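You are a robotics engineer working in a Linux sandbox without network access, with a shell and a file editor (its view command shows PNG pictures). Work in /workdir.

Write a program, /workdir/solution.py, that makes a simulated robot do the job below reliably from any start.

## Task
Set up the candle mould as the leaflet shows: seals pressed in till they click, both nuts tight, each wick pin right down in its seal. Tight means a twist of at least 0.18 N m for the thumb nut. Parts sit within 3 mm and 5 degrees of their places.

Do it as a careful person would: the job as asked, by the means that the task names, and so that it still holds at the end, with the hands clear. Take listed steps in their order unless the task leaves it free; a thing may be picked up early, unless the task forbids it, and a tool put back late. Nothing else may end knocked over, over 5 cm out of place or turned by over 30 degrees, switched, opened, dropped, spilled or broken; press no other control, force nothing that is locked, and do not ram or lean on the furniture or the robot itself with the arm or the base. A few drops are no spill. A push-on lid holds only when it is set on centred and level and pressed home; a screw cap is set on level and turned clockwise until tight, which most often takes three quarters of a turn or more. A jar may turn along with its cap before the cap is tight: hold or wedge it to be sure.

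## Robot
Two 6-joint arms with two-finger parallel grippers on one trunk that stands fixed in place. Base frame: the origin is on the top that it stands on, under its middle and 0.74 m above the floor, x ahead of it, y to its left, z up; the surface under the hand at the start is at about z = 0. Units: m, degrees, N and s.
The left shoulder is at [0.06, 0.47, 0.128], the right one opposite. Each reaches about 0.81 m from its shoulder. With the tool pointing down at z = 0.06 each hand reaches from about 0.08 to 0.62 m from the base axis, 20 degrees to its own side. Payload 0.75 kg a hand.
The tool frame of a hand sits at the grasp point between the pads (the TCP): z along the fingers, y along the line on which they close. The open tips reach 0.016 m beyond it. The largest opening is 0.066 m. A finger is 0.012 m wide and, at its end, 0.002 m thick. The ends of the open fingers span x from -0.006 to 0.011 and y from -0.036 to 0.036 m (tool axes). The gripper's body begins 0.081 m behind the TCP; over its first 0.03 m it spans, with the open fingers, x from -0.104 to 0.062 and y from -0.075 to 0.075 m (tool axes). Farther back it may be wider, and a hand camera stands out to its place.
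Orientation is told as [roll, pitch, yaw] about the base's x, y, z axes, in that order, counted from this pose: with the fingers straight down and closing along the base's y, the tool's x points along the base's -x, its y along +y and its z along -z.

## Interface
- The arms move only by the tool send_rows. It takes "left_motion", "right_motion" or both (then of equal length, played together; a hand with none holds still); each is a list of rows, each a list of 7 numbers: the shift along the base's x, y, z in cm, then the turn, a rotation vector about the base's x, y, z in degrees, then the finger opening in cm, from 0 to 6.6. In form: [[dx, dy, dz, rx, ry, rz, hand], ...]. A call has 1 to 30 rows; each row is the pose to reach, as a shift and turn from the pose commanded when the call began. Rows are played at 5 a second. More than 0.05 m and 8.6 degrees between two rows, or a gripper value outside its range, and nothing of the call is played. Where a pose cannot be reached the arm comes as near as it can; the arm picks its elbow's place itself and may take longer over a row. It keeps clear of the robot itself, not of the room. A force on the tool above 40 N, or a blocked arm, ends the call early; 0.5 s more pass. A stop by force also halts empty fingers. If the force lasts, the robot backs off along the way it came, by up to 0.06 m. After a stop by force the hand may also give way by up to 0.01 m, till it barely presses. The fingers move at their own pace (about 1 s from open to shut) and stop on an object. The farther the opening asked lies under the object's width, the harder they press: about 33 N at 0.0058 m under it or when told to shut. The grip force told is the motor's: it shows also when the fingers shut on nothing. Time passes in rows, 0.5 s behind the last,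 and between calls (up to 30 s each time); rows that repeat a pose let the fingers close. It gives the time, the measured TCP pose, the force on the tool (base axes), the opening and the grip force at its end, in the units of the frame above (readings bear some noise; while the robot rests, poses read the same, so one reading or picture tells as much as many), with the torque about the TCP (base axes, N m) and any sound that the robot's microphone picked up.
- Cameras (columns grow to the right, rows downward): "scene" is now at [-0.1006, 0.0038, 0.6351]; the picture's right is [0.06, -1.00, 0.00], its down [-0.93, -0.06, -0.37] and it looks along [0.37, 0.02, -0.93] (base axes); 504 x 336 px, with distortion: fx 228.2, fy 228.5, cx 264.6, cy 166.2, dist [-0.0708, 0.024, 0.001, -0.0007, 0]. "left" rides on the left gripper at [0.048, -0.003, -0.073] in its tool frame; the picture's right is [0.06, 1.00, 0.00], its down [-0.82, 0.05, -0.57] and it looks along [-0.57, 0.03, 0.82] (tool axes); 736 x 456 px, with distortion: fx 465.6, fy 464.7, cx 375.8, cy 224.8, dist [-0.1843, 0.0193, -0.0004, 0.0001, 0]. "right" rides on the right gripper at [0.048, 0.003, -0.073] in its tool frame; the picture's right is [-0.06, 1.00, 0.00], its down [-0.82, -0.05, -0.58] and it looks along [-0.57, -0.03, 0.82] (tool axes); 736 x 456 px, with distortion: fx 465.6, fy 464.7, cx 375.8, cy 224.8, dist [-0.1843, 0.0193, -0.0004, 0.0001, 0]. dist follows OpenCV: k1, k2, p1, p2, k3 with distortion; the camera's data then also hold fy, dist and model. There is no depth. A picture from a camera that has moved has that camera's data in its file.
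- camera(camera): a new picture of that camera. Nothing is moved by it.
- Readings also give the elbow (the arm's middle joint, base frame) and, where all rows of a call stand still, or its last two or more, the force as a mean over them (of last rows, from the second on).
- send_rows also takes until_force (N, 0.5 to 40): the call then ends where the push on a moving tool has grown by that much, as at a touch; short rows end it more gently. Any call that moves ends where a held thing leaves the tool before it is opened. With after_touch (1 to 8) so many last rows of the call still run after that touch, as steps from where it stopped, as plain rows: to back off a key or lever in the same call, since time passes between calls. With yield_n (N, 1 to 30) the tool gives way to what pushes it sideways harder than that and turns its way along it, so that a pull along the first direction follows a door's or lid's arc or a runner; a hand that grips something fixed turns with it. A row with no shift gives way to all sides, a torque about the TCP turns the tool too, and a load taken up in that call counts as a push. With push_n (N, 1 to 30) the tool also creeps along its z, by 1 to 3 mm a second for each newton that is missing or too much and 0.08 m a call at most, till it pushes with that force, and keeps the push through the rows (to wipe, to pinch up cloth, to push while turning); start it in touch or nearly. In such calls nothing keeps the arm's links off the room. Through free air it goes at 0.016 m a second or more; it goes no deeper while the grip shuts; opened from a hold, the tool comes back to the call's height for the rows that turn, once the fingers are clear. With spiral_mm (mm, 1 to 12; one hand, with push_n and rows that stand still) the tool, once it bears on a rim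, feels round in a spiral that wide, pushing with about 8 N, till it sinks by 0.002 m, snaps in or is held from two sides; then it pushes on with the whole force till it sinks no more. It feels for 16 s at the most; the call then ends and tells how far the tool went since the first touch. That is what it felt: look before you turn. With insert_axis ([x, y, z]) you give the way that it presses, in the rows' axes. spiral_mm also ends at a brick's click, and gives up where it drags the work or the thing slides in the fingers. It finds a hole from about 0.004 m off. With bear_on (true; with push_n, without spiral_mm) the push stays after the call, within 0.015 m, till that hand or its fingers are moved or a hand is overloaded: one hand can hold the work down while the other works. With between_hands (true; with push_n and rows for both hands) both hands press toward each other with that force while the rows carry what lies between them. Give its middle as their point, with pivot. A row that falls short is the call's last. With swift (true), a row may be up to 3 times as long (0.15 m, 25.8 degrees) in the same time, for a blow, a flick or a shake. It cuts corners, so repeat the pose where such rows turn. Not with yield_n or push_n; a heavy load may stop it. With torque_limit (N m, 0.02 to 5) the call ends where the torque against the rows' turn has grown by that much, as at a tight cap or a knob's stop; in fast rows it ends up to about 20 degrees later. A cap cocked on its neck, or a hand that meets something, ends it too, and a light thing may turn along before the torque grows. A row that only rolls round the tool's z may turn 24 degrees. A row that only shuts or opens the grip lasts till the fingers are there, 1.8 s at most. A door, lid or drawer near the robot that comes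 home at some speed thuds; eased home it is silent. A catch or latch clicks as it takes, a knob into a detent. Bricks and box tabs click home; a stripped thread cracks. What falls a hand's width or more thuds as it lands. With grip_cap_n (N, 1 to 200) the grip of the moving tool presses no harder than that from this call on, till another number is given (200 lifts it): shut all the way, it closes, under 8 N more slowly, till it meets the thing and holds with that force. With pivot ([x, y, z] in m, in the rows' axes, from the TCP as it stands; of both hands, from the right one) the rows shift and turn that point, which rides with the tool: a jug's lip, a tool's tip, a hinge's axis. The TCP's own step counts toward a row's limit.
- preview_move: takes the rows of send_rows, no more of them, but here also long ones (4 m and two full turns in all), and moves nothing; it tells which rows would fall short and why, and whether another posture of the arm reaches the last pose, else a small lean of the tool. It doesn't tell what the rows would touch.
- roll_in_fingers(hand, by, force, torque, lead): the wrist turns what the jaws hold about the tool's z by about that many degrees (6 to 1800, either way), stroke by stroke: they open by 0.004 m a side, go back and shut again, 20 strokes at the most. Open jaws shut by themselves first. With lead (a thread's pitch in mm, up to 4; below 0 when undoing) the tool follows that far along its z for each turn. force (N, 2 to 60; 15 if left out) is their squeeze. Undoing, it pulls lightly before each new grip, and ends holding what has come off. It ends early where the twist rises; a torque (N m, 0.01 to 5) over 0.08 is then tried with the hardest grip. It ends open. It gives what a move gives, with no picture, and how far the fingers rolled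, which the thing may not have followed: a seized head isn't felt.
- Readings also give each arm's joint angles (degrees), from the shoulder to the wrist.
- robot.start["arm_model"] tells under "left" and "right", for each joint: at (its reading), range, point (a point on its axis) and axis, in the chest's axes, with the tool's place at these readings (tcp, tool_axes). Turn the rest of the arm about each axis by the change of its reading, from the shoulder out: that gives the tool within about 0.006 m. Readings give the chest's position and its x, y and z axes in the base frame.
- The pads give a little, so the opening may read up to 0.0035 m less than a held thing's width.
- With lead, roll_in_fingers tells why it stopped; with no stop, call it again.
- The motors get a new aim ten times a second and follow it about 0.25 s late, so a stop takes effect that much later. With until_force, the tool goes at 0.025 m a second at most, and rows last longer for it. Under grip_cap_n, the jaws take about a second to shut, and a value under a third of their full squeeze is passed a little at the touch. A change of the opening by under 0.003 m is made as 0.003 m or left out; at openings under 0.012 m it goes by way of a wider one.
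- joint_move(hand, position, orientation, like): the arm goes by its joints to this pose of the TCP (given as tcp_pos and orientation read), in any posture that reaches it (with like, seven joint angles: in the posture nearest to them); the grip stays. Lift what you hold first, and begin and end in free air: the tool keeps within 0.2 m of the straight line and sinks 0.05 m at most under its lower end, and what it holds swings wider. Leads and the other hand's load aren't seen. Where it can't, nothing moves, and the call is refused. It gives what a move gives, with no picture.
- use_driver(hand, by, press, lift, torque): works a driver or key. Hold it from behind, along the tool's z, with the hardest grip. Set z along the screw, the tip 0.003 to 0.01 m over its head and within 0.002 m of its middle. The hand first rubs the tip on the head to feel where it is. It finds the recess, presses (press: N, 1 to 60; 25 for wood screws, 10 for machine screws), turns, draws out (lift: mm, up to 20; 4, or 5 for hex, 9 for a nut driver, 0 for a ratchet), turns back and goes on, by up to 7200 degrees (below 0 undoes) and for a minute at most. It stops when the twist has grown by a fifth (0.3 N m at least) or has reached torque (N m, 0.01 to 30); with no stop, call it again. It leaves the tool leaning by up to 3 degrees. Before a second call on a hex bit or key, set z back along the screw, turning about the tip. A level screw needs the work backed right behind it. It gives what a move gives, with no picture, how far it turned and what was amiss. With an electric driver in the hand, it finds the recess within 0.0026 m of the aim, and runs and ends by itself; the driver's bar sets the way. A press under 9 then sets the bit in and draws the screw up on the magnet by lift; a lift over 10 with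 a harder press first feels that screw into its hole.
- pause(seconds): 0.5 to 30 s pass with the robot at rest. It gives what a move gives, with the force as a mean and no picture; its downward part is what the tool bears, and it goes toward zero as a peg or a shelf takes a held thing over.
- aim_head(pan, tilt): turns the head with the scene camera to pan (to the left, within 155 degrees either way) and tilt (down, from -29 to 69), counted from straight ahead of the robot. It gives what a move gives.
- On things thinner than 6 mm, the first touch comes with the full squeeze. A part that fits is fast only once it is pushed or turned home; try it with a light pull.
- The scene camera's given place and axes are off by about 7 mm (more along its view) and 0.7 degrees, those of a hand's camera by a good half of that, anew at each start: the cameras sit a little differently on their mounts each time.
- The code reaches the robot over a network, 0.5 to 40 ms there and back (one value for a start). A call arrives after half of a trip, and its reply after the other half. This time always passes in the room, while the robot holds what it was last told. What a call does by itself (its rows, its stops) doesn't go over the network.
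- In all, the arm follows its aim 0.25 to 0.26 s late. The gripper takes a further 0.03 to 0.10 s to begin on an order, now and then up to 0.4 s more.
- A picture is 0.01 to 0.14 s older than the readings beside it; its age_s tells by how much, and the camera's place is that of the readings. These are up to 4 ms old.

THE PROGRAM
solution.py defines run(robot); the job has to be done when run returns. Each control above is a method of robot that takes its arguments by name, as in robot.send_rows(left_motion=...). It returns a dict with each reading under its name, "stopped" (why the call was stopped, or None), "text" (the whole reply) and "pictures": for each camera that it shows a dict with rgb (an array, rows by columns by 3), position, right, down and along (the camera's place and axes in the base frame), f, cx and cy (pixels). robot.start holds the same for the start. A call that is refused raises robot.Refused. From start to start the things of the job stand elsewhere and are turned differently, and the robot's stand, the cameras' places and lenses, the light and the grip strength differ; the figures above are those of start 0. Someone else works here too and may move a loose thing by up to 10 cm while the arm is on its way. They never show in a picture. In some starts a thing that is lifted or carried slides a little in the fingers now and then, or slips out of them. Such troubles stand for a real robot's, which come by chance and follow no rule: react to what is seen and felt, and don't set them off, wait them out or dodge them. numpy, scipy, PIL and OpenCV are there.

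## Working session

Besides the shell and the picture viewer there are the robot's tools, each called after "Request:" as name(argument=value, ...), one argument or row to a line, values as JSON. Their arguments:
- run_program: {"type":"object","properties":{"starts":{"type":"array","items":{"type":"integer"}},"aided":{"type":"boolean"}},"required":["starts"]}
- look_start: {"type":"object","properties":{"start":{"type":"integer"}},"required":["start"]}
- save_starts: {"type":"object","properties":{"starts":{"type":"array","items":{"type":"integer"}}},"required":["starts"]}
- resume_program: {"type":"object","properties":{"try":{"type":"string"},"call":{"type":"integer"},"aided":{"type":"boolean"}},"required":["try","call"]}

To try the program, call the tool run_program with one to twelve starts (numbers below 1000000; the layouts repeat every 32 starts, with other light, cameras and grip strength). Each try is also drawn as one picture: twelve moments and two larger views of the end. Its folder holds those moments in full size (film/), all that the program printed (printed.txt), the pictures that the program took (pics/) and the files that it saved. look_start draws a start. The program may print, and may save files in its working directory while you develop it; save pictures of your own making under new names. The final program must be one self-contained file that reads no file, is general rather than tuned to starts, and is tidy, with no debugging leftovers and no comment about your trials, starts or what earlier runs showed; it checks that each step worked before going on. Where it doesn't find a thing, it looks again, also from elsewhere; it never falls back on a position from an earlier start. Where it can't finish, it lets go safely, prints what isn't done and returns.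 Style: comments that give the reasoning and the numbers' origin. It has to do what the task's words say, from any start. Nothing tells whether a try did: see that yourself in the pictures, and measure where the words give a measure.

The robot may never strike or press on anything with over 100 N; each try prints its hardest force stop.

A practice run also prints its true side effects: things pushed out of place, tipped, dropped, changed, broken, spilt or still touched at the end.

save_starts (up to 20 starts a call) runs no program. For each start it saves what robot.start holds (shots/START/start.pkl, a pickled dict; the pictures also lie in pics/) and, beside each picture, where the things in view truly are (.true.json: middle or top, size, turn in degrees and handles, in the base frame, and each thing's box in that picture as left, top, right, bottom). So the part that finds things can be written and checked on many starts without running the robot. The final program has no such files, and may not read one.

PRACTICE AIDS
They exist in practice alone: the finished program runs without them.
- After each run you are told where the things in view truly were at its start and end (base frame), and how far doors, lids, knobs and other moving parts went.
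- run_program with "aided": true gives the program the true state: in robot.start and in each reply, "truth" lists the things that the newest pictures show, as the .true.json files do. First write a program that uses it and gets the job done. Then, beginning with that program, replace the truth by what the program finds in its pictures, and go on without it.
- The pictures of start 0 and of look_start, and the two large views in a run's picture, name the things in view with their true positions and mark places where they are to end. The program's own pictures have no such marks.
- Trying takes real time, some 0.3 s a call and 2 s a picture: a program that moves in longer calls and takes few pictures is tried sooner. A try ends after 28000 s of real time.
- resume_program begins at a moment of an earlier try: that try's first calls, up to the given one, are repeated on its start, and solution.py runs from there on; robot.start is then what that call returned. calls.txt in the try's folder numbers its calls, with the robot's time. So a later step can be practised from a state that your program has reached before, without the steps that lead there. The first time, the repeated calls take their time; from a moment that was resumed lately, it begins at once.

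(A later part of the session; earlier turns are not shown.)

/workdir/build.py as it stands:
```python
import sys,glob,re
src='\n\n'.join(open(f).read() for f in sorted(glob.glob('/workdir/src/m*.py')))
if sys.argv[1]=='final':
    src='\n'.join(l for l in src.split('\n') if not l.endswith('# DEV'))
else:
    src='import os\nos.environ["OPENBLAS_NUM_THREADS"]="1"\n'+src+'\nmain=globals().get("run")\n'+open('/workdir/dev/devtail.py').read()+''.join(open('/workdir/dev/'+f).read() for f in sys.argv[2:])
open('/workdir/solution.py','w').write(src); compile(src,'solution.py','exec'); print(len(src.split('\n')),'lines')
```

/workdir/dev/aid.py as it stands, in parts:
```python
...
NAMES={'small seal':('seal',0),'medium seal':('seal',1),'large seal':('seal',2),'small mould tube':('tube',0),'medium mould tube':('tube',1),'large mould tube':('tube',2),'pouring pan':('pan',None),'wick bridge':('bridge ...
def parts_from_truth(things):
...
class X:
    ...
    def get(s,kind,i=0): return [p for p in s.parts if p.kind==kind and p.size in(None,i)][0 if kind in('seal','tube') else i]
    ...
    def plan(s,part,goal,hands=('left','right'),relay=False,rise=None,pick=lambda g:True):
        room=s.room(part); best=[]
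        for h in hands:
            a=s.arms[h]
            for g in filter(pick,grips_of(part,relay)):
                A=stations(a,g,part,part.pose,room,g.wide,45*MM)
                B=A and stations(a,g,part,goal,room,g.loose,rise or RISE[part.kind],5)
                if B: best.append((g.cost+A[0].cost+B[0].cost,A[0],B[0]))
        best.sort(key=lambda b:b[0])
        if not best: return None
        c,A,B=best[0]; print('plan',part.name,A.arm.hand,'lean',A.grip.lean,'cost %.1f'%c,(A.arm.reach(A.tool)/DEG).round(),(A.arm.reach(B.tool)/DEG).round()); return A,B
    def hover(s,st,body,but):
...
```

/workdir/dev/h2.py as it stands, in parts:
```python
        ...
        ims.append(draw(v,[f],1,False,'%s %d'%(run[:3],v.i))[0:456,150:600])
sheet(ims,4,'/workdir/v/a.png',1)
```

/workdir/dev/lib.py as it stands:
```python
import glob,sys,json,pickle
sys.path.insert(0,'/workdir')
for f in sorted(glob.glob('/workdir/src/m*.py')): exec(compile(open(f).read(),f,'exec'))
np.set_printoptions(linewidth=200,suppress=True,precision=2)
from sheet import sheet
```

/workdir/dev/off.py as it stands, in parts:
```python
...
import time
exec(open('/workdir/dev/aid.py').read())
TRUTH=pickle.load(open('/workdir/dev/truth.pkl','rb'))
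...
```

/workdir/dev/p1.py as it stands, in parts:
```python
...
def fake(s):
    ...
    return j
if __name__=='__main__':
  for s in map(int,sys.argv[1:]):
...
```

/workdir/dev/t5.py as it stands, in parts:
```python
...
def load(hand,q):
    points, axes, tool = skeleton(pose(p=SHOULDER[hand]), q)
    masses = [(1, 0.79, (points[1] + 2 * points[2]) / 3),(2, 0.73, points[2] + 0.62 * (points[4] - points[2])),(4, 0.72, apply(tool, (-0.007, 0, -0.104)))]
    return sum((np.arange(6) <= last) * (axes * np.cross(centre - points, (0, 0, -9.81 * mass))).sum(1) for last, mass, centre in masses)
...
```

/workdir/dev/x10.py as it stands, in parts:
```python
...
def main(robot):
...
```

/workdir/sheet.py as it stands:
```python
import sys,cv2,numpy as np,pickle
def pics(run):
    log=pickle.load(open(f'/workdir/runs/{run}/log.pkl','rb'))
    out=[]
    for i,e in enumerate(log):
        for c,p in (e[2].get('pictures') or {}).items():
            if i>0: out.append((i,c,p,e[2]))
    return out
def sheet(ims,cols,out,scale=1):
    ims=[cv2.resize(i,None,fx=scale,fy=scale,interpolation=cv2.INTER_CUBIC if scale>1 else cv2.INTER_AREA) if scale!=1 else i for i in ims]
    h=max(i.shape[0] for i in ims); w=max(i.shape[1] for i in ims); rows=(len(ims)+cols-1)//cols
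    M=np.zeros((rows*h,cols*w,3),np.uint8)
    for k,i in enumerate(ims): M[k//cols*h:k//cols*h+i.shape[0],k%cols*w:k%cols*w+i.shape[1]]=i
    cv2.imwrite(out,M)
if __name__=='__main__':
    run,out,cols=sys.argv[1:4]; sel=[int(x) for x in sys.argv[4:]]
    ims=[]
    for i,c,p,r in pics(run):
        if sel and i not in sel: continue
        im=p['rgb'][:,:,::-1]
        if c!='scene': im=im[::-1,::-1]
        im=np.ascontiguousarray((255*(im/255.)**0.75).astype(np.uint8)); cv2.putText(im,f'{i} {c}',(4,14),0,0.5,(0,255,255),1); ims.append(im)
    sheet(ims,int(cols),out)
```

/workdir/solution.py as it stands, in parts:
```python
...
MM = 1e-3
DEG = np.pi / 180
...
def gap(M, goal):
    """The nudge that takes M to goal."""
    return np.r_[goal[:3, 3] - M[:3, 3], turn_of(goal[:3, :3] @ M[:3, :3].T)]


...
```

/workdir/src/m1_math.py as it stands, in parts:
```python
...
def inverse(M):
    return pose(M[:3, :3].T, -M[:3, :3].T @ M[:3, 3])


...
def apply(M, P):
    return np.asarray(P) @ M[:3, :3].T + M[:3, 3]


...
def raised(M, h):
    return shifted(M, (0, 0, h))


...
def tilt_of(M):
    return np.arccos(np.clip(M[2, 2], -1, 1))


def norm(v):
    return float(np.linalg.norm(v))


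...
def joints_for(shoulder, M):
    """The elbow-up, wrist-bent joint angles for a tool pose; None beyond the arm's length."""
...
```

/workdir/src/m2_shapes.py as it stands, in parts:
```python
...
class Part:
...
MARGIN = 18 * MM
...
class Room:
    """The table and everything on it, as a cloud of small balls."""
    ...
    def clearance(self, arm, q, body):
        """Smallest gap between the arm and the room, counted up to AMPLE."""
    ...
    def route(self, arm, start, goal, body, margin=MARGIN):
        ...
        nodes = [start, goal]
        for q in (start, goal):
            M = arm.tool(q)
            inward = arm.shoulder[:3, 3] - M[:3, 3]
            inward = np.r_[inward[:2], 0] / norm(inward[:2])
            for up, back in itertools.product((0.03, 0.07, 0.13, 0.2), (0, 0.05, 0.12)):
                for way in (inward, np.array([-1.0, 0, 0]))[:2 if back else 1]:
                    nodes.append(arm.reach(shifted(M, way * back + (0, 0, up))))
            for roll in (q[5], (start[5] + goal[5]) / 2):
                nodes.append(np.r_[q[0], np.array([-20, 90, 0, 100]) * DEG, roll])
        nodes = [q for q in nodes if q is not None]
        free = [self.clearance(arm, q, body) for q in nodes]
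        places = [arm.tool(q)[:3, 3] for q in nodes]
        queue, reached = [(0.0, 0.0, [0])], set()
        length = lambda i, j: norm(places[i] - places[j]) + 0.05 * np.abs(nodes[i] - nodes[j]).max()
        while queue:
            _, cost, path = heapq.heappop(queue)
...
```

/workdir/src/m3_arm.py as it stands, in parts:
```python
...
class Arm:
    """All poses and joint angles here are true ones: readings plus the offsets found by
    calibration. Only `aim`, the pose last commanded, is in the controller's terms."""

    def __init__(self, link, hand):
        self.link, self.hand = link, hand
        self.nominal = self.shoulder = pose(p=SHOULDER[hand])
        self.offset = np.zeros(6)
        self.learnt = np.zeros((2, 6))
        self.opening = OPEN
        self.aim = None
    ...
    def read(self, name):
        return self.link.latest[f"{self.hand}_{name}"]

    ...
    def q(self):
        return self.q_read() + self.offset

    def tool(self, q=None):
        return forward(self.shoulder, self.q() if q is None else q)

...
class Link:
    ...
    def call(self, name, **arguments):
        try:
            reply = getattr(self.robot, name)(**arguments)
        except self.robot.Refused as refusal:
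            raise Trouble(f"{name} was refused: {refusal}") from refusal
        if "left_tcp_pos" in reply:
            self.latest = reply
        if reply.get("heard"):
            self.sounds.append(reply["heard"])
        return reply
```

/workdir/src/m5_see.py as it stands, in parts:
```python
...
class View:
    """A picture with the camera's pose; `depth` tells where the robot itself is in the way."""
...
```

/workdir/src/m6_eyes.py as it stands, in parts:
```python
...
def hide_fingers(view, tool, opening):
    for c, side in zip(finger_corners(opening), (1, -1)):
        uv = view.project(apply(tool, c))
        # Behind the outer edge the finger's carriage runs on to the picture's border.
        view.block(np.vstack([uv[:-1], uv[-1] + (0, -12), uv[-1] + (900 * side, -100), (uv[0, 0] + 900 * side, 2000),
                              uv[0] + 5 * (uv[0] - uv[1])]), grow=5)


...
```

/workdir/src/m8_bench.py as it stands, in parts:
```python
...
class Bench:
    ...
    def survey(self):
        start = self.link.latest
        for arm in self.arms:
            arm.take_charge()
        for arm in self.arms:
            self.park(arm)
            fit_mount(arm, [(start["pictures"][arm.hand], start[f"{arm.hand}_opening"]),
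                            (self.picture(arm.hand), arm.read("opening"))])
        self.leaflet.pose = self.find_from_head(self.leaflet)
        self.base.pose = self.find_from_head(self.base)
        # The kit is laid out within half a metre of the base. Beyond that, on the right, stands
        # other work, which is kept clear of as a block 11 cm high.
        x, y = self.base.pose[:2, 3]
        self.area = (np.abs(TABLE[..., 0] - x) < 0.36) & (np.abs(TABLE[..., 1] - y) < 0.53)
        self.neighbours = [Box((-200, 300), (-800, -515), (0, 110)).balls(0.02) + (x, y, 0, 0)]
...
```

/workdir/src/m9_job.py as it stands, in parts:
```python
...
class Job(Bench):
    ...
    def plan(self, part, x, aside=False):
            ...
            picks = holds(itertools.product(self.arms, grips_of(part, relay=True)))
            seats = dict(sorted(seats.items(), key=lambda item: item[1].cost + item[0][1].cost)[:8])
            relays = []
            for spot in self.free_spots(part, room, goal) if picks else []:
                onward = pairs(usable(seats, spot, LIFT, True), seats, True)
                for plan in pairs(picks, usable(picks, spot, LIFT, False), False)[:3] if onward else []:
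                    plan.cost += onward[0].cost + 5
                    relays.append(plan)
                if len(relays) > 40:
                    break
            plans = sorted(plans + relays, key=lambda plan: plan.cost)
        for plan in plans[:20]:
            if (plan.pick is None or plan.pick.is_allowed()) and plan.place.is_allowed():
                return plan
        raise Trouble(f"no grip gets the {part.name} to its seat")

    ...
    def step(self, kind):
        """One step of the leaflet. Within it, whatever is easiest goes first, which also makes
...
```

```bash
cd /workdir && python3 - <<'E'
def sub(f,a,b):
    s=open(f).read(); assert s.count(a)>=1,(f,a); open(f,'w').write(s.replace(a,b,1))
sub('src/m2_shapes.py','''            for roll in (q[5], (start[5] + goal[5]) / 2):''','''            # Leaning the whole arm back lifts the hand even where going straight up is out of range.
            nodes += [q - (0, back * DEG, 0, 0, 0, 0) for back in (5, 12, 22) if q[1] > (back - 55) * DEG]
            for roll in (q[5], (start[5] + goal[5]) / 2):''')
sub('src/m9_job.py','if len(relays) > 40:','if len(relays) > 20:')
E
cd dev; export OPENBLAS_NUM_THREADS=1; (python3 p1.py $(seq 0 2 31) > p1a.txt 2>&1 &); timeout 575 python3 p1.py $(seq 1 2 31) > p1b.txt 2>&1;  cat p1a.txt p1b.txt | sed 's/pp:l-[0-9]*\/[01] pk0 //g'
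```

```text
0  TROUBLE the left arm has no clear way minc 27 rows 14 3s
2 ss:l-30/1 ms:l0/0 ls:l20/0 st:l-10/0 mt:l0/0 lt:l10/0 pp:r10/2 bb:r10/2 nn:r0/1 nn:r0/9>l0/2  minc 4 rows 687 40s
4 ss:l30/1 ms:l20/0 ls:l20/0 st:l-10/0 mt:l10/0 lt:l20/0 pp:r0/2 bb:r0/1 nn:r0/1 nn:r20/11>l0/1  minc 4 rows 674 41s
6 ss:l30/1 ms:l-10/0 ls:l20/0 st:l-10/0 mt:l10/0 lt:l20/0 pp:r0/2 bb:r0/1 nn:r0/1 nn:r0/9>l0/2  minc 4 rows 708 40s
8 ss:l30/1 ms:l10/0 ls:l20/0 st:r20/0 mt:l10/0 lt:l20/0 pp:r10/11>r10/2 bb:r0/1 nn:r0/1 nn:r0/9>l0/2  minc 4 rows 737 40s
10 ss:l30/1 ms:l-10/0 ls:r-30/0 st:l-10/0 mt:l10/0 lt:l20/0 pp:r-10/9>r0/2 bb:r0/1 nn:r0/1 nn:r0/9>l0/2  minc 4 rows 771 40s
12 ss:r40/1 ms:l10/0 ls:l20/0 st:l-10/0 mt:l10/0 lt:l20/0 pp:r10/2 bb:r0/1 nn:r0/1 nn:r0/9>l0/2  minc 4 rows 708 39s
14 ss:l-30/1 ms:l-10/0 ls:l20/0 st:r20/0 mt:l0/0 lt:l20/0 pp:r10/2 bb:r10/2 nn:r0/1 nn:l-20/9>l0/1  minc 4 rows 611 49s
16 ss:l-30/1 ms:l0/0 ls:l20/0 st:r30/0 mt:l0/0 lt:l30/2 pp:r10/11>r10/2 bb:r0/1 nn:r0/1 nn:r0/8>l0/1  minc 4 rows 724 47s
18 ss:l-20/1 ms:l-10/0 ls:l20/0 st:r20/0 mt:l0/0 lt:l30/1 pp:r30/9>r-10/2 bb:r0/1 nn:r0/1 nn:r0/8>l0/1  minc 11 rows 713 56s
20 ss:l30/1 ms:l0/0 ls:l20/0 st:r20/0 mt:l10/0 lt:l20/0 pp:r0/2 bb:r0/1 nn:r0/1 nn:r20/9>l0/1  minc 4 rows 680 40s
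22 ss:l30/1 ms:l0/0 ls:l20/0 st:l-10/0 mt:r10/0 lt:l20/0 pp:r0/2 bb:r0/1 nn:r0/1 nn:r0/9>l0/2  minc 4 rows 699 37s
24 ss:l-20/1 ms:l0/0 ls:l20/0 st:l-10/0 mt:r0/0 lt:l20/0 pp:r0/2 bb:r0/1 nn:r0/1 nn:r0/9>l0/2  minc 4 rows 710 38s
26 ss:l-30/1 ms:l0/0 ls:l-20/1 st:r30/0 mt:l0/0 lt:l0/0 pp:r-20/2 bb:r-20/3 nn:r0/5 nn:l10/8>l0/1  minc 4 rows 628 41s
1 ss:l30/1 ms:l0/0 ls:l20/0 st:r20/0 mt:l10/0 lt:l20/0 pp:r10/2 bb:r0/1 nn:r0/1 nn:r0/9>l0/2  minc 4 rows 747 39s
3 ss:l30/1 ms:l0/0 ls:l20/0 st:l-10/0 mt:l10/0 lt:l20/0 pp:r20/2 bb:r0/1 nn:r0/1 nn:r0/9>l0/2  minc 4 rows 665 37s
layout 5 lacks leaflet
5 ss:l30/1 ms:l0/0 ls:l20/0 st:l-20/0 mt:l10/0 lt:l20/0 pp:r20/12>l-10/3 bb:r0/1 nn:r0/1 nn:r0/9>l0/2  minc 4 rows 775 41s
layout 7 lacks leaflet
7 ss:l-30/1 ms:l0/0 ls:l20/0 st:l-10/0 mt:l10/0 lt:l-10/0 pp:r-20/2 bb:r20/3 nn:r0/1 nn:l20/9>l0/1  minc 4 rows 583 39s
layout 9 lacks leaflet
9 ss:l-30/1 ms:l-20/0 ls:l20/0 st:l0/0 mt:l10/0 lt:l10/0 pp:r30/10>l-10/2 bb:r10/2 nn:r0/1 nn:r0/9>l0/2  minc 4 rows 738 41s
11 ss:l30/1 ms:l-10/1 ls:l20/0 st:l-10/0 mt:l10/0 lt:l20/0 pp:r0/2 bb:r0/1 nn:r0/1 nn:r20/10>l0/1  minc 4 rows 690 45s
13 ss:r40/1 ms:l20/0 ls:l20/0 st:l-10/0 mt:l10/0 lt:l20/0 pp:r10/5 bb:r0/1 nn:r0/1 nn:r-20/10>l0/2  minc 4 rows 700 42s
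15 ss:l30/1 ms:l0/0 ls:l20/0 st:l-10/0 mt:r30/1 lt:r10/0 pp:r10/2 bb:r0/1 nn:r0/1 nn:r0/9>l0/2  minc 4 rows 678 40s
17 ss:l-30/1 ms:l-20/0 ls:l20/0 st:r20/0 mt:r20/0 lt:l10/0 pp:r-20/2 bb:r10/2 nn:r0/1 nn:r0/9>l0/2  minc 4 rows 699 36s
19 ss:l30/1 ms:l20/1 ls:l20/0 st:l0/0 mt:r20/0 lt:l20/0 pp:r0/2 bb:r0/1 nn:r0/1 nn:r0/9>l0/2  minc 4 rows 739 37s
21 ss:l20/1 ms:l0/0 ls:l20/0 st:l-20/0 mt:l0/0 lt:l0/0 pp:r20/3 bb:r20/3 nn:r0/1 nn:r0/9>l0/2  minc 4 rows 600 40s
23 ss:l-20/1 ms:l0/0 ls:l20/0 st:l-10/0 mt:l10/0 lt:l20/0 pp:r0/2 bb:r0/1 nn:r0/1 nn:r0/9>l0/2  minc 4 rows 710 41s
layout 25 lacks leaflet
25 ss:l-30/1 ms:l0/0 ls:l20/0 st:l-10/0 mt:l0/0 lt:l0/0 pp:l-20/4 bb:r-20/3 nn:r0/1 nn:l20/9>l0/1  minc 4 rows 570 42s
27 ss:l-30/1 ms:l0/0 ls:l20/0 st:l-10/0 mt:l0/0 lt:l0/0 pp:r20/3 bb:r-20/3 nn:r0/2 nn:r0/9>l0/2  minc 4 rows 624 39s
```

```bash
cd /workdir && df -h . | tail -1 && du -sh runs && cat > dev/devtail.py <<'E'

# ---- development wrapper ----
import pickle, time, traceback, os, sys
np.set_printoptions(linewidth=250,suppress=True,precision=2)
class Rec:
    def __init__(s,r):
        s.r=r; s.start=r.start; s.Refused=r.Refused; s.log=[('start',{},s.slim(r.start))]; s.notes=[]; s.trace=open('trace.txt','w')
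    def slim(s,r):
        r={k:v for k,v in r.items() if k!='text'}
        if r.get('pictures'): r['pictures']={c:{k:v for k,v in p.items() if k!='rgb'} for c,p in r['pictures'].items()}
        return r
    def dump(s):
        pickle.dump((s.log,s.notes),open('log.pkl','wb'))
    def note(s,*a):
        s.notes.append((len(s.log)-1,)+a)
        if a[0] in('plan','find','trouble'): s.dump()
        if a[0] in('plan','trouble'): print(len(s.log)-1,a[:6],'cpu %.0f'%time.process_time(),file=s.trace,flush=True)
    def __getattr__(s,name):
        f=getattr(s.r,name)
        def g(**k):
            try: r=f(**k)
            except s.Refused as e: s.log.append((name,k,{'refused':str(e)})); print('REFUSED',name,e); raise
            s.log.append((name,k,s.slim(r)))
            if r.get('stopped') and 'torque grew' not in r['stopped']: print('  [%d]'%(len(s.log)-1),r['stopped'][:150])
            if r.get('heard') and r['heard']!='snap': print('  [%d] heard'%(len(s.log)-1),r['heard'])
            return r
        return g
def run(robot):
    global NOTE
    rec=Rec(robot); t=time.time(); NOTE=rec.note
    try: main(rec)
    except Exception: traceback.print_exc(file=sys.stdout)
    finally:
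        rec.dump(); print('real %.0f cpu %.0f calls %d'%(time.time()-t,time.process_time(),len(rec.log)))
E
sed -i 's/log=pickle.load(open(f.\/workdir\/runs\/{run}\/log.pkl.,.rb.)); out=\[\]/log=pickle.load(open(f"\/workdir\/runs\/{run}\/log.pkl","rb")); out=[]/' dev/off.py; python3 build.py dev; cd dev; tail -3 p1a.txt p1b.txt | cut -c1-200; cat > p2.py <<'E'
from p1 import *
j=fake(0)
old=Room.route
def route(self,arm,a,b,body,margin=MARGIN):
    r=old(self,arm,a,b,body,margin)
    if r is None:
        print('fail',a/DEG,b/DEG,self.clearance(arm,a,body),self.clearance(arm,b,body),arm.tool(b)[:3,3],arm.tool(a)[:3,3])
        for q in (a,b):
          for back in (0,2,5,8,12,17,22,30): p=q-(0,back*DEG,0,0,0,0); print(back,arm.tool(p)[:3,3],self.clearance(arm,p,body))
          for up in (.01,.02,.03,.07,.13): p=joints_for(arm.shoulder,raised(arm.tool(q),up)); print(up,p/DEG,self.clearance(arm,p,body))
    return r
Room.route=route
try: j.step('seal')
except Trouble: pass
E
python3 p2.py
```

```text
/dev/vda        252G  2.4G   79G   3% /
742M	runs
2063 lines
fail [-72.46   7.03 117.56 -26.68  73.59 -47.66] [-66.51  48.35  48.87 -12.75 110.02 -25.98] 0.036844730377197266 0.01447947509586811 [0.21 0.02 0.07] [0.07 0.17 0.08]
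0 [0.07 0.17 0.08] 0.036844730377197266
2 [0.07 0.16 0.09] 0.03511776775121689
5 [0.07 0.16 0.1 ] 0.03349350392818451
8 [0.07 0.16 0.12] 0.03254634141921997
12 [0.07 0.16 0.14] 0.033428795635700226
17 [0.07 0.16 0.16] 0.04
22 [0.07 0.17 0.19] 0.04
30 [0.06 0.18 0.23] 0.04
0.01 [-72.46   5.95 116.75 -26.44  75.28 -48.53] 0.036844730377197266
0.02 [-72.46   4.93 115.88 -26.23  76.98 -49.4 ] 0.036844730377197266
0.03 [-72.46   3.97 114.94 -26.05  78.68 -50.26] 0.036844730377197266
0.07 [-72.46   0.72 110.6  -25.59  85.51 -53.59] 0.036844730377197266
0.13 [-72.46  -2.32 102.32 -25.65  95.74 -58.48] 0.04
0 [0.21 0.02 0.07] 0.01447947509586811
2 [0.21 0.02 0.09] 0.015729770064353943
5 [0.21 0.02 0.11] 0.017431089654564857
8 [0.21 0.02 0.14] 0.01825922727584839
12 [0.21 0.02 0.17] 0.017775045707821846
17 [0.21 0.03 0.21] 0.032852593809366226
22 [0.2  0.03 0.25] 0.04
30 [0.2  0.05 0.31] 0.04
0.01 [-66.51  48.01  47.6  -12.89 111.6  -26.36] 0.014160506427288055
0.02 [-66.51  47.74  46.19 -13.04 113.24 -26.77] 0.01447947509586811
0.03 [-66.51  47.56  44.61 -13.22 114.95 -27.2 ] 0.014160510152578354
0.07 [-66.51  48.07  36.01 -14.29 122.81 -29.4 ] 0.014160506427288055tail: option used in invalid context -- 3
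Traceback (most recent call last):
  File "/workdir/dev/p2.py", line 13, in <module>
    try: j.step('seal')
         ~~~~~~^^^^^^^^
  File "/workdir/src/m9_job.py", line 400, in step
    self.install(*self.easiest(jobs))
    ~~~~~~~~~~~~^^^^^^^^^^^^^^^^^^^^^
  File "/workdir/dev/p1.py", line 24, in install
    j.go(a,a.reach(raised(pl.place.tool,pl.place.rise))); a.cur=a.reach(pl.place.tool); a.load=None; part.held=False; part.pose=pl.place.part_pose; a.opening=a.grip.loose
    ~~~~^^^^^^^^^^^^^^^^^^^^^^^^^^^^^^^^^^^^^^^^^^^^^^^^
  File "/workdir/src/m8_bench.py", line 66, in go
    self.drive(arm, goal)
    ~~~~~~~~~~^^^^^^^^^^^
  File "/workdir/src/m8_bench.py", line 51, in drive
    corners = room.route(arm, out[-1], down[0], body)
  File "/workdir/dev/p2.py", line 10, in route
    for up in (.01,.02,.03,.07,.13): p=joints_for(arm.shoulder,raised(arm.tool(q),up)); print(up,p/DEG,self.clearance(arm,p,body))
                                                                                                 ~^~~~
TypeError: unsupported operand type(s) for /: 'NoneType' and 'float'
```

Request:
run_program(
  starts=[3,12],
  aided=true,
)

```text
start 3: the program ran to its end; ended at 2648 s after 1046 calls; force stops 0; side effects: none; picture: runs/021_start3/film.png
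truly, at the start (base frame, m): small mould tube middle [0.186, -0.037, 0.038], turned 42.0 degrees; medium mould tube middle [0.362, 0.322, 0.038], turned -71.0 degrees; large mould tube middle [0.504, 0.338, 0.038], turned -180.0 degrees; pouring pan middle [0.093, -0.201, 0.011], turned -63.0 degrees; wick bridge middle [0.332, -0.279, 0.008], turned -75.0 degrees; wick pin middle [0.436, 0.284, 0.072], turned -90.0 degrees; wick pin middle [0.436, 0.24, 0.072], turned -90.0 degrees; wick pin middle [0.436, 0.194, 0.072], turned -90.0 degrees; small seal middle [0.366, 0.173, 0.014], turned -88.0 degrees; medium seal middle [0.278, 0.397, 0.014], turned 4.0 degrees; large seal middle [0.257, 0.154, 0.014], turned 137.0 degrees; thumb nut middle [0.432, -0.175, 0.008], turned 72.0 degrees; thumb nut middle [0.407, -0.365, 0.008], turned -162.0 degrees; mould base middle [0.305, -0.03, 0.076], turned -90.0 degrees; mould leaflet middle [0.604, 0.032, 0.133], turned -89.0 degrees
truly, at the end (base frame, m): small mould tube middle [0.305, 0.026, 0.069], turned 24.0 degrees; medium mould tube middle [0.305, -0.023, 0.069], turned -137.0 degrees; large mould tube middle [0.305, -0.08, 0.069], turned 91.0 degrees; pouring pan middle [0.305, -0.03, 0.112], turned -90.0 degrees; wick bridge middle [0.305, -0.03, 0.131], turned -90.0 degrees; wick pin middle [0.436, 0.284, 0.072], turned -90.0 degrees; wick pin middle [0.436, 0.24, 0.072], turned -90.0 degrees; wick pin middle [0.436, 0.194, 0.072], turned -90.0 degrees; small seal middle [0.305, 0.026, 0.029], turned -27.0 degrees; medium seal middle [0.305, -0.023, 0.029], turned -108.0 degrees; large seal middle [0.305, -0.08, 0.029], turned 102.0 degrees; thumb nut middle [0.487, -0.043, 0.014], turned -172.0 degrees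; thumb nut middle [0.407, -0.365, 0.008], turned -162.0 degrees; grooved post middle [0.255, -0.561, 0.055], turned 90.0 degrees; grooved post middle [0.255, -0.607, 0.055], turned 90.0 degrees; amber pane middle [0.385, -0.56, 0.044], turned 0.0 degrees
large seal: the large seal was not where it had been seen
  [351] heard thud
nut: not found: nut
nut: not found: nut
nut: not found: nut
nut: not found: nut
nut: not found: nut
nut: not found: nut
nut: not found: nut
nut: not found: nut
nut: not found: nut
nut: not found: nut
nut: not found: nut
nut: not found: nut
nut: not found: nut
nut: not found: nut
nut: not found: nut
nut: not found: nut
Stopped: the nut could not be put in. Not done: nut, nut, pin, pin, pin.
real 3160 cpu 704 calls 1047

start 12: the program ran to its end; ended at 420 s after 220 calls; force stops 3, the hardest at 45 N; side effects: mould seal large is still touched; picture: runs/021_start12/film.png
truly, at the start (base frame, m): small mould tube middle [0.152, 0.257, 0.038], turned 94.0 degrees; medium mould tube middle [0.219, 0.308, 0.038], turned -25.0 degrees; large mould tube middle [0.539, 0.387, 0.038], turned 29.0 degrees; pouring pan middle [0.424, -0.014, 0.011], turned -81.0 degrees; wick bridge middle [0.386, -0.294, 0.008], turned -97.0 degrees; wick pin middle [0.436, 0.285, 0.072], turned -90.0 degrees; wick pin middle [0.436, 0.24, 0.072], turned -90.0 degrees; wick pin middle [0.436, 0.195, 0.072], turned -90.0 degrees; small seal middle [0.175, 0.171, 0.014], turned 71.0 degrees; medium seal middle [0.443, 0.378, 0.014], turned 157.0 degrees; large seal middle [0.356, 0.164, 0.014], turned -80.0 degrees; thumb nut middle [0.331, -0.224, 0.008], turned -95.0 degrees; thumb nut middle [0.537, -0.264, 0.008], turned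 -35.0 degrees; mould base middle [0.305, -0.03, 0.076], turned -90.0 degrees; mould leaflet middle [0.597, 0.044, 0.133], turned -86.0 degrees
truly, at the end (base frame, m): small mould tube middle [0.152, 0.257, 0.038], turned 94.0 degrees; medium mould tube middle [0.219, 0.308, 0.038], turned -25.0 degrees; large mould tube middle [0.539, 0.387, 0.038], turned 29.0 degrees; pouring pan middle [0.424, -0.014, 0.011], turned -81.0 degrees; wick bridge middle [0.386, -0.294, 0.008], turned -97.0 degrees; wick pin middle [0.436, 0.285, 0.072], turned -90.0 degrees; wick pin middle [0.436, 0.24, 0.072], turned -90.0 degrees; wick pin middle [0.436, 0.195, 0.072], turned -90.0 degrees; small seal middle [0.305, 0.026, 0.029], turned 39.0 degrees; medium seal middle [0.305, -0.023, 0.029], turned 127.0 degrees; large seal middle [0.294, 0.475, 0.303], turned -74.0 degrees; thumb nut middle [0.331, -0.224, 0.008], turned -95.0 degrees; thumb nut middle [0.537, -0.264, 0.008], turned -35.0 degrees; grooved post middle [0.255, -0.561, 0.055], turned 90.0 degrees; amber pane middle [0.385, -0.56, 0.044], turned 0.0 degrees; grooved post middle [0.255, -0.607, 0.055], turned 90.0 degrees
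small seal: the fingers did not close on the small seal
small seal: the small seal was not where it had been seen
  [152] stopped in row 14 (left hand): the force on the tool passed its limit at 40 N (the readings are from after the stop); the commanded pose is now the me
  [167] stopped in row 13 (left hand): the force on the tool passed its limit at 42 N (the readings are from after the stop); the commanded pose is now the me
  [187] stopped in row 14 (left hand): the force on the tool passed its limit at 45 N (the readings are from after the stop); the commanded pose is now the me
large seal: no grip gets the large seal to its seat
large seal: no grip gets the large seal to its seat
large seal: no grip gets the large seal to its seat
large seal: no grip gets the large seal to its seat
large seal: no grip gets the large seal to its seat
large seal: no grip gets the large seal to its seat
large seal: no grip gets the large seal to its seat
large seal: no grip gets the large seal to its seat
large seal: no grip gets the large seal to its seat
large seal: no grip gets the large seal to its seat
large seal: no grip gets the large seal to its seat
large seal: no grip gets the large seal to its seat
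large seal: no grip gets the large seal to its seat
Stopped: the large seal could not be put in. Not done: large seal, small tube, medium tube, large tube, pan, bridge, nut, nut, pin, pin, pin.
real 536 cpu 77 calls 221
```

```bash
cd /workdir && cat > dev/an.py <<'E'
from lib import *
exec(open('/workdir/dev/aid.py').read().split('RISE=')[0])
class Run:
    def __init__(s,name):
        s.dir=glob.glob(f'/workdir/runs/{name}')[0]; s.log,s.notes=pickle.load(open(s.dir+'/log.pkl','rb')); s.files={}
        for cam in('scene','left','right'):
            F=sorted(glob.glob(f'{s.dir}/pics/*_{cam}.png'),key=lambda f:int(f.split('/')[-1].split('_')[0])); I=[i for i,e in enumerate(s.log) if cam in (e[2].get('pictures') or {})]
            s.files.update({(i,cam):f for i,f in zip(I,F)})
    def truth(s,i):
        T=s.log[i][2].get('truth') or []; return T if isinstance(T,list) else T['things']
    def reading(s,i):
        while 'left_tcp_pos' not in s.log[i][2]: i-=1
        return s.log[i][2]
    def picture(s,i):
        cam,p=next(iter(s.log[i][2]['pictures'].items())); return cam,{**p,'rgb':cv2.imread(s.files[i,cam])[:,:,::-1].copy()}
    def view(s,i):
        cam,p=s.picture(i); n=next(n for n in s.notes if n[0]==i and n[1]=='view'); v=View(p,n[3]); v.tool=n[4]; v.cam=cam; v.i=i
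        if cam!='scene': v.opening=s.reading(i)[cam+'_opening']; hide_fingers(v,v.tool,v.opening)
        return v
    def gauge(s):
        c=[n for n in s.notes if n[1]=='calibration']
        if not c: return np.eye(4)
        for i in range(len(s.log)):
            b=[p for p in parts_from_truth(s.truth(i)) if p.kind=='base']
            if b: return c[-1][4]@inverse(b[0].pose)
        return np.eye(4)
def tw(x): return '(%s|%s)'%(' '.join('%.1f'%v for v in x[:3]/MM),' '.join('%.1f'%v for v in x[3:]/DEG))
def timeline(r,lo=0,hi=99999,skip=()):
    G=inverse(r.gauge())
    def versus(i,name,at):
        while i>0 and not r.truth(i): i-=1
        kind,size=next((v for k,v in NAMES.items() if Part(*v).name==name),(None,None))
        if kind is None: return ''
        m=apply(G@at,(0,0,Part(kind,size).height/2)); T=[t for t in r.truth(i) if NAMES.get(t['name'])==(kind,size)]
        if not T: return 'no truth'
        t=min(T,key=lambda t:norm(m-t['centre'])); return 'err %s tilt %.1f/%s'%(((m-t['centre'])/MM).round(1),tilt_of(at)/DEG,t['tilt'])
    for n in r.notes:
        i,k,a=n[0],n[1],n[2:]
        if not lo<=i<=hi or k in skip or k in('follow','offer','view'): continue
        t='%d %.0fs %s'%(i,r.reading(i)['time'],k)
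        if k=='settle': print(t,a[1],tw(a[2]))
        elif k=='calibration': print(t,' '.join('%s%.1f/%.2f'%(h[0],m,s) for h,m,s in a[0]),[(o/DEG).round(1).tolist() for o,_,_ in a[1]])
        elif k=='find': print(t,'missing',a[0],'hints',np.round(a[1],2).tolist())
        elif k=='plan': print('==',t,a[0],'cost %.1f'%a[1],*a[2:5],a[5][:3,3].round(3))
        elif k=='measure': print(t,a[0],'flip %.0f sup %.2f n %d'%a[1:4],'moved',tw(gap(a[5],a[4])),versus(i,a[0],a[4]))
        elif k=='grip': print(t,a[0],'short %.1f F %.0f'%(a[1]/MM,a[2]))
        elif k=='grasp': print(t,'sup %.2f n %d'%a[1:3],tw(a[3]),versus(i,a[0],a[4]))
        elif k=='local': print(t,'sup %.2f n %d'%a[1:3],tw(a[3]))
        elif k=='stage': print(t,'%.0f'%(a[1]/MM),tw(a[2]),a[3],r.log[i][2].get('heard',''))
        elif k=='mould': print(t,tw(a[0]),'sup %.2f n %d'%a[1:3])
        elif k=='seated': print(t,a[0],'sup %.2f n %d'%a[1:3],tw(a[3]))
        elif k=='gone': print(t,'%.2f w %.2f'%a[:2],tw(a[2]))
        elif k=='poke': print(t,tw(a[0]),a[1])
        elif k=='wrench': print(t,'%.0f %.2f'%(a[0]/DEG,a[1]),end='; ')
        elif k=='stroke': print(t,a[0],'z %.1f turn %.0f'%(a[1]/MM,a[2]/DEG),*a[3:])
        else: print(t,*a)
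def pics(r,idx,cols=3,scale=.7,out='/workdir/v/a.png'):
    ims=[]
    for i in idx:
        cam,p=r.picture(i); im=cv2.resize((255*(p['rgb'][:,:,::-1]/255.)**.75).astype(np.uint8),(736,456)); cv2.putText(im,'%d %s'%(i,cam),(4,20),0,.7,(0,255,255),2); ims.append(im)
    sheet(ims,cols,out,scale)
if __name__=='__main__':
    r=Run(sys.argv[1]); a=[int(x) for x in sys.argv[2:4]]; timeline(r,*a,skip=sys.argv[4].split(',') if len(sys.argv)>4 else ())
E
cd dev; python3 an.py 021_start12 0 230 settle| cut -c1-220 | grep -v trouble
```

```text
41 89s calibration l0.5/0.86 l0.6/0.88 l0.6/0.88 l0.8/0.79 l0.3/0.88 r1.3/0.81 r1.0/0.85 r0.6/0.89 r0.7/0.70 r0.4/0.84 [[-0.7, 0.2, -0.0, 0.8, 0.3, 1.5], [0.7, -0.1, -0.0, -3.5, 2.5, 1.4]]
43 96s find missing ['small seal', 'medium seal', 'small tube', 'medium tube', 'large tube', 'pin'] hints [[0.17, 0.17, 0.01], [0.44, 0.37, 0.01], [0.44, 0.37, 0.01], [0.43, 0.37, 0.01], [0.44, 0.37, 0.01], [0.43, 0.27, 
45 118s find missing ['medium seal', 'medium tube', 'large tube', 'pin'] hints [[0.44, 0.37, 0.01], [0.44, 0.37, 0.01], [0.43, 0.27, 0.07], [-0.03, 0.37, 0.07], [0.18, 0.28, 0.07], [0.47, 0.35, 0.07], [0.06, 0.4, 0.07], 
47 126s find missing ['large tube', 'pin'] hints [[0.43, 0.27, 0.07], [0.18, 0.28, 0.07], [0.33, 0.29, 0.07], [0.06, 0.4, 0.07], [0.47, -0.13, 0.07], [0.53, 0.38, 0.04], [0.24, 0.5, 0.04], [0.11, -0.39, 0.04]]
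49 132s find missing [] hints []
== 53 132s plan small seal cost 0.8 True right 40 [0.3  0.02 0.01]
57 149s measure small seal flip 0 sup 0.73 n 71 moved (0.3 -1.2 -1.1|0.0 0.0 -0.0) err [ 0.2 -1.4 -1.6] tilt 0.0/0
62 156s grip small seal short 27.4 F 26
== 66 159s plan small seal cost 0.8 True right 40 [0.3  0.02 0.01]
68 163s measure small seal flip 0 sup 0.01 n 59 moved (7.7 -3.8 -1.6|-0.0 -0.0 0.0) err [-23.   34.8  -2.1] tilt 0.0/0
73 172s find missing [] hints []
== 75 172s plan small seal cost 0.5 True right 30 [0.3  0.02 0.01]
79 183s measure small seal flip 0 sup 0.92 n 40 moved (0.4 -1.3 -0.9|0.0 -0.0 0.0) err [ 0.3 -1.1 -1.4] tilt 0.0/0
83 188s grip small seal short -0.6 F 33
86 194s grasp sup 0.62 n 59 (-0.6 0.4 1.1|0.4 -0.4 -0.2) err [ 0.3 -0.5 -2.1] tilt 0.8/1
86 194s grasp sup 0.63 n 57 (0.3 0.2 -0.1|0.1 -4.7 -0.0) err [ 0.3 -1.2 -1.4] tilt 4.7/1
86 194s local sup 0.79 n 59 (0.3 -0.4 0.3|-0.0 -0.0 0.0)
88 198s stage 0 (-0.3 -0.0 -2.6|0.0 0.1 -0.1) [5.3, 6.9, 20.6] snap
93 205s mould (0.0 -0.4 0.1|0.0 0.0 -0.1) sup 0.75 n 211
93 205s seated small seal sup 0.94 n 46 (-0.0 -0.2 -1.6|0.0 -0.0 0.0)
== 101 205s plan medium seal cost 0.2 True left 10 [ 0.3  -0.03  0.01]
104 214s measure medium seal flip 0 sup 0.97 n 74 moved (-0.3 0.8 0.0|0.0 -0.0 0.0) err [-0.3  1.  -0.5] tilt 0.0/0
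109 221s grip medium seal short 5.4 F 33
113 231s grasp sup 0.87 n 62 (-0.6 0.3 -0.8|0.0 -0.1 -0.0) err [-0.8  1.  -0.8] tilt 0.2/0
113 231s grasp sup 0.88 n 60 (-0.1 0.3 -1.0|0.1 -1.7 -0.0) err [-0.9  1.2 -0.7] tilt 1.7/0
113 231s local sup 0.82 n 71 (-0.2 0.6 0.3|0.0 -0.0 -0.1)
116 236s stage 0 (-0.8 0.5 0.1|0.1 0.2 -0.0) [-4.5, 8.0, 18.7] 
123 251s mould (0.3 0.3 -0.2|0.1 0.0 0.0) sup 0.72 n 206
123 251s seated medium seal sup 0.94 n 50 (-0.2 0.0 -1.2|-0.0 -0.0 -0.0)
== 127 251s plan large seal cost 0.5 True left 30 [ 0.3  -0.08  0.01]
130 259s measure large seal flip 0 sup 0.92 n 84 moved (-0.8 0.4 -0.1|0.0 -0.0 -0.0) err [-0.9 -0.1 -0.6] tilt 0.0/0
136 268s grip large seal short 6.6 F 32
140 276s grasp sup 0.78 n 68 (0.3 -0.5 -1.5|0.3 0.4 -0.2) err [-1.4  2.3  0. ] tilt 0.8/0
140 276s grasp sup 0.78 n 67 (0.1 -0.5 -1.9|0.3 1.7 -0.3) err [-1.5  2.5  0.5] tilt 1.9/0
140 276s local sup 0.82 n 40 (0.3 0.4 -0.2|0.0 -0.0 -0.3)
150 288s stage 0 (-1.3 1.4 1.7|0.2 0.1 -0.3) [-3.8, 7.3, 23.3] 
158 307s mould (-0.2 -0.2 -1.1|0.1 -0.0 0.2) sup 0.71 n 257
== 159 307s plan large seal cost 0.4 True left 30 [ 0.3  -0.08  0.01]
163 318s grasp sup 0.61 n 67 (-1.1 -0.0 -0.3|-0.3 -0.8 0.2) err [-1.2  1.5  0.1] tilt 0.9/6
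163 318s grasp sup 0.83 n 68 (-0.5 0.0 -1.2|-0.2 -4.8 0.1) err [-1.3  1.7  0.5] tilt 4.6/6
163 318s local sup 0.76 n 43 (0.0 -0.5 0.1|0.0 0.0 -0.1)
165 322s stage 0 (-0.2 0.6 2.6|0.2 -0.2 -0.3) [-3.0, 5.3, 23.7] 
173 341s mould (0.1 0.1 -1.2|0.1 -0.0 0.2) sup 0.72 n 255
== 174 341s plan large seal cost 0.4 True left 30 [ 0.3  -0.08  0.01]
178 352s grasp sup 0.61 n 68 (-0.7 -0.1 -0.8|-0.1 -1.3 0.0) err [-0.9  1.9  0.8] tilt 1.2/8
178 352s grasp sup 0.80 n 68 (0.5 -0.0 -0.3|0.1 -7.6 -0.1) err [-0.8  1.8 -0.3] tilt 7.5/8
178 352s local sup 0.85 n 43 (0.2 0.5 0.1|0.0 -0.0 -0.4)
185 361s stage 0 (-0.3 0.9 2.8|0.2 -0.4 -0.7) [-4.1, 8.9, 23.1] 
193 378s mould (0.0 0.2 -1.0|0.1 -0.0 0.0) sup 0.70 n 254
```

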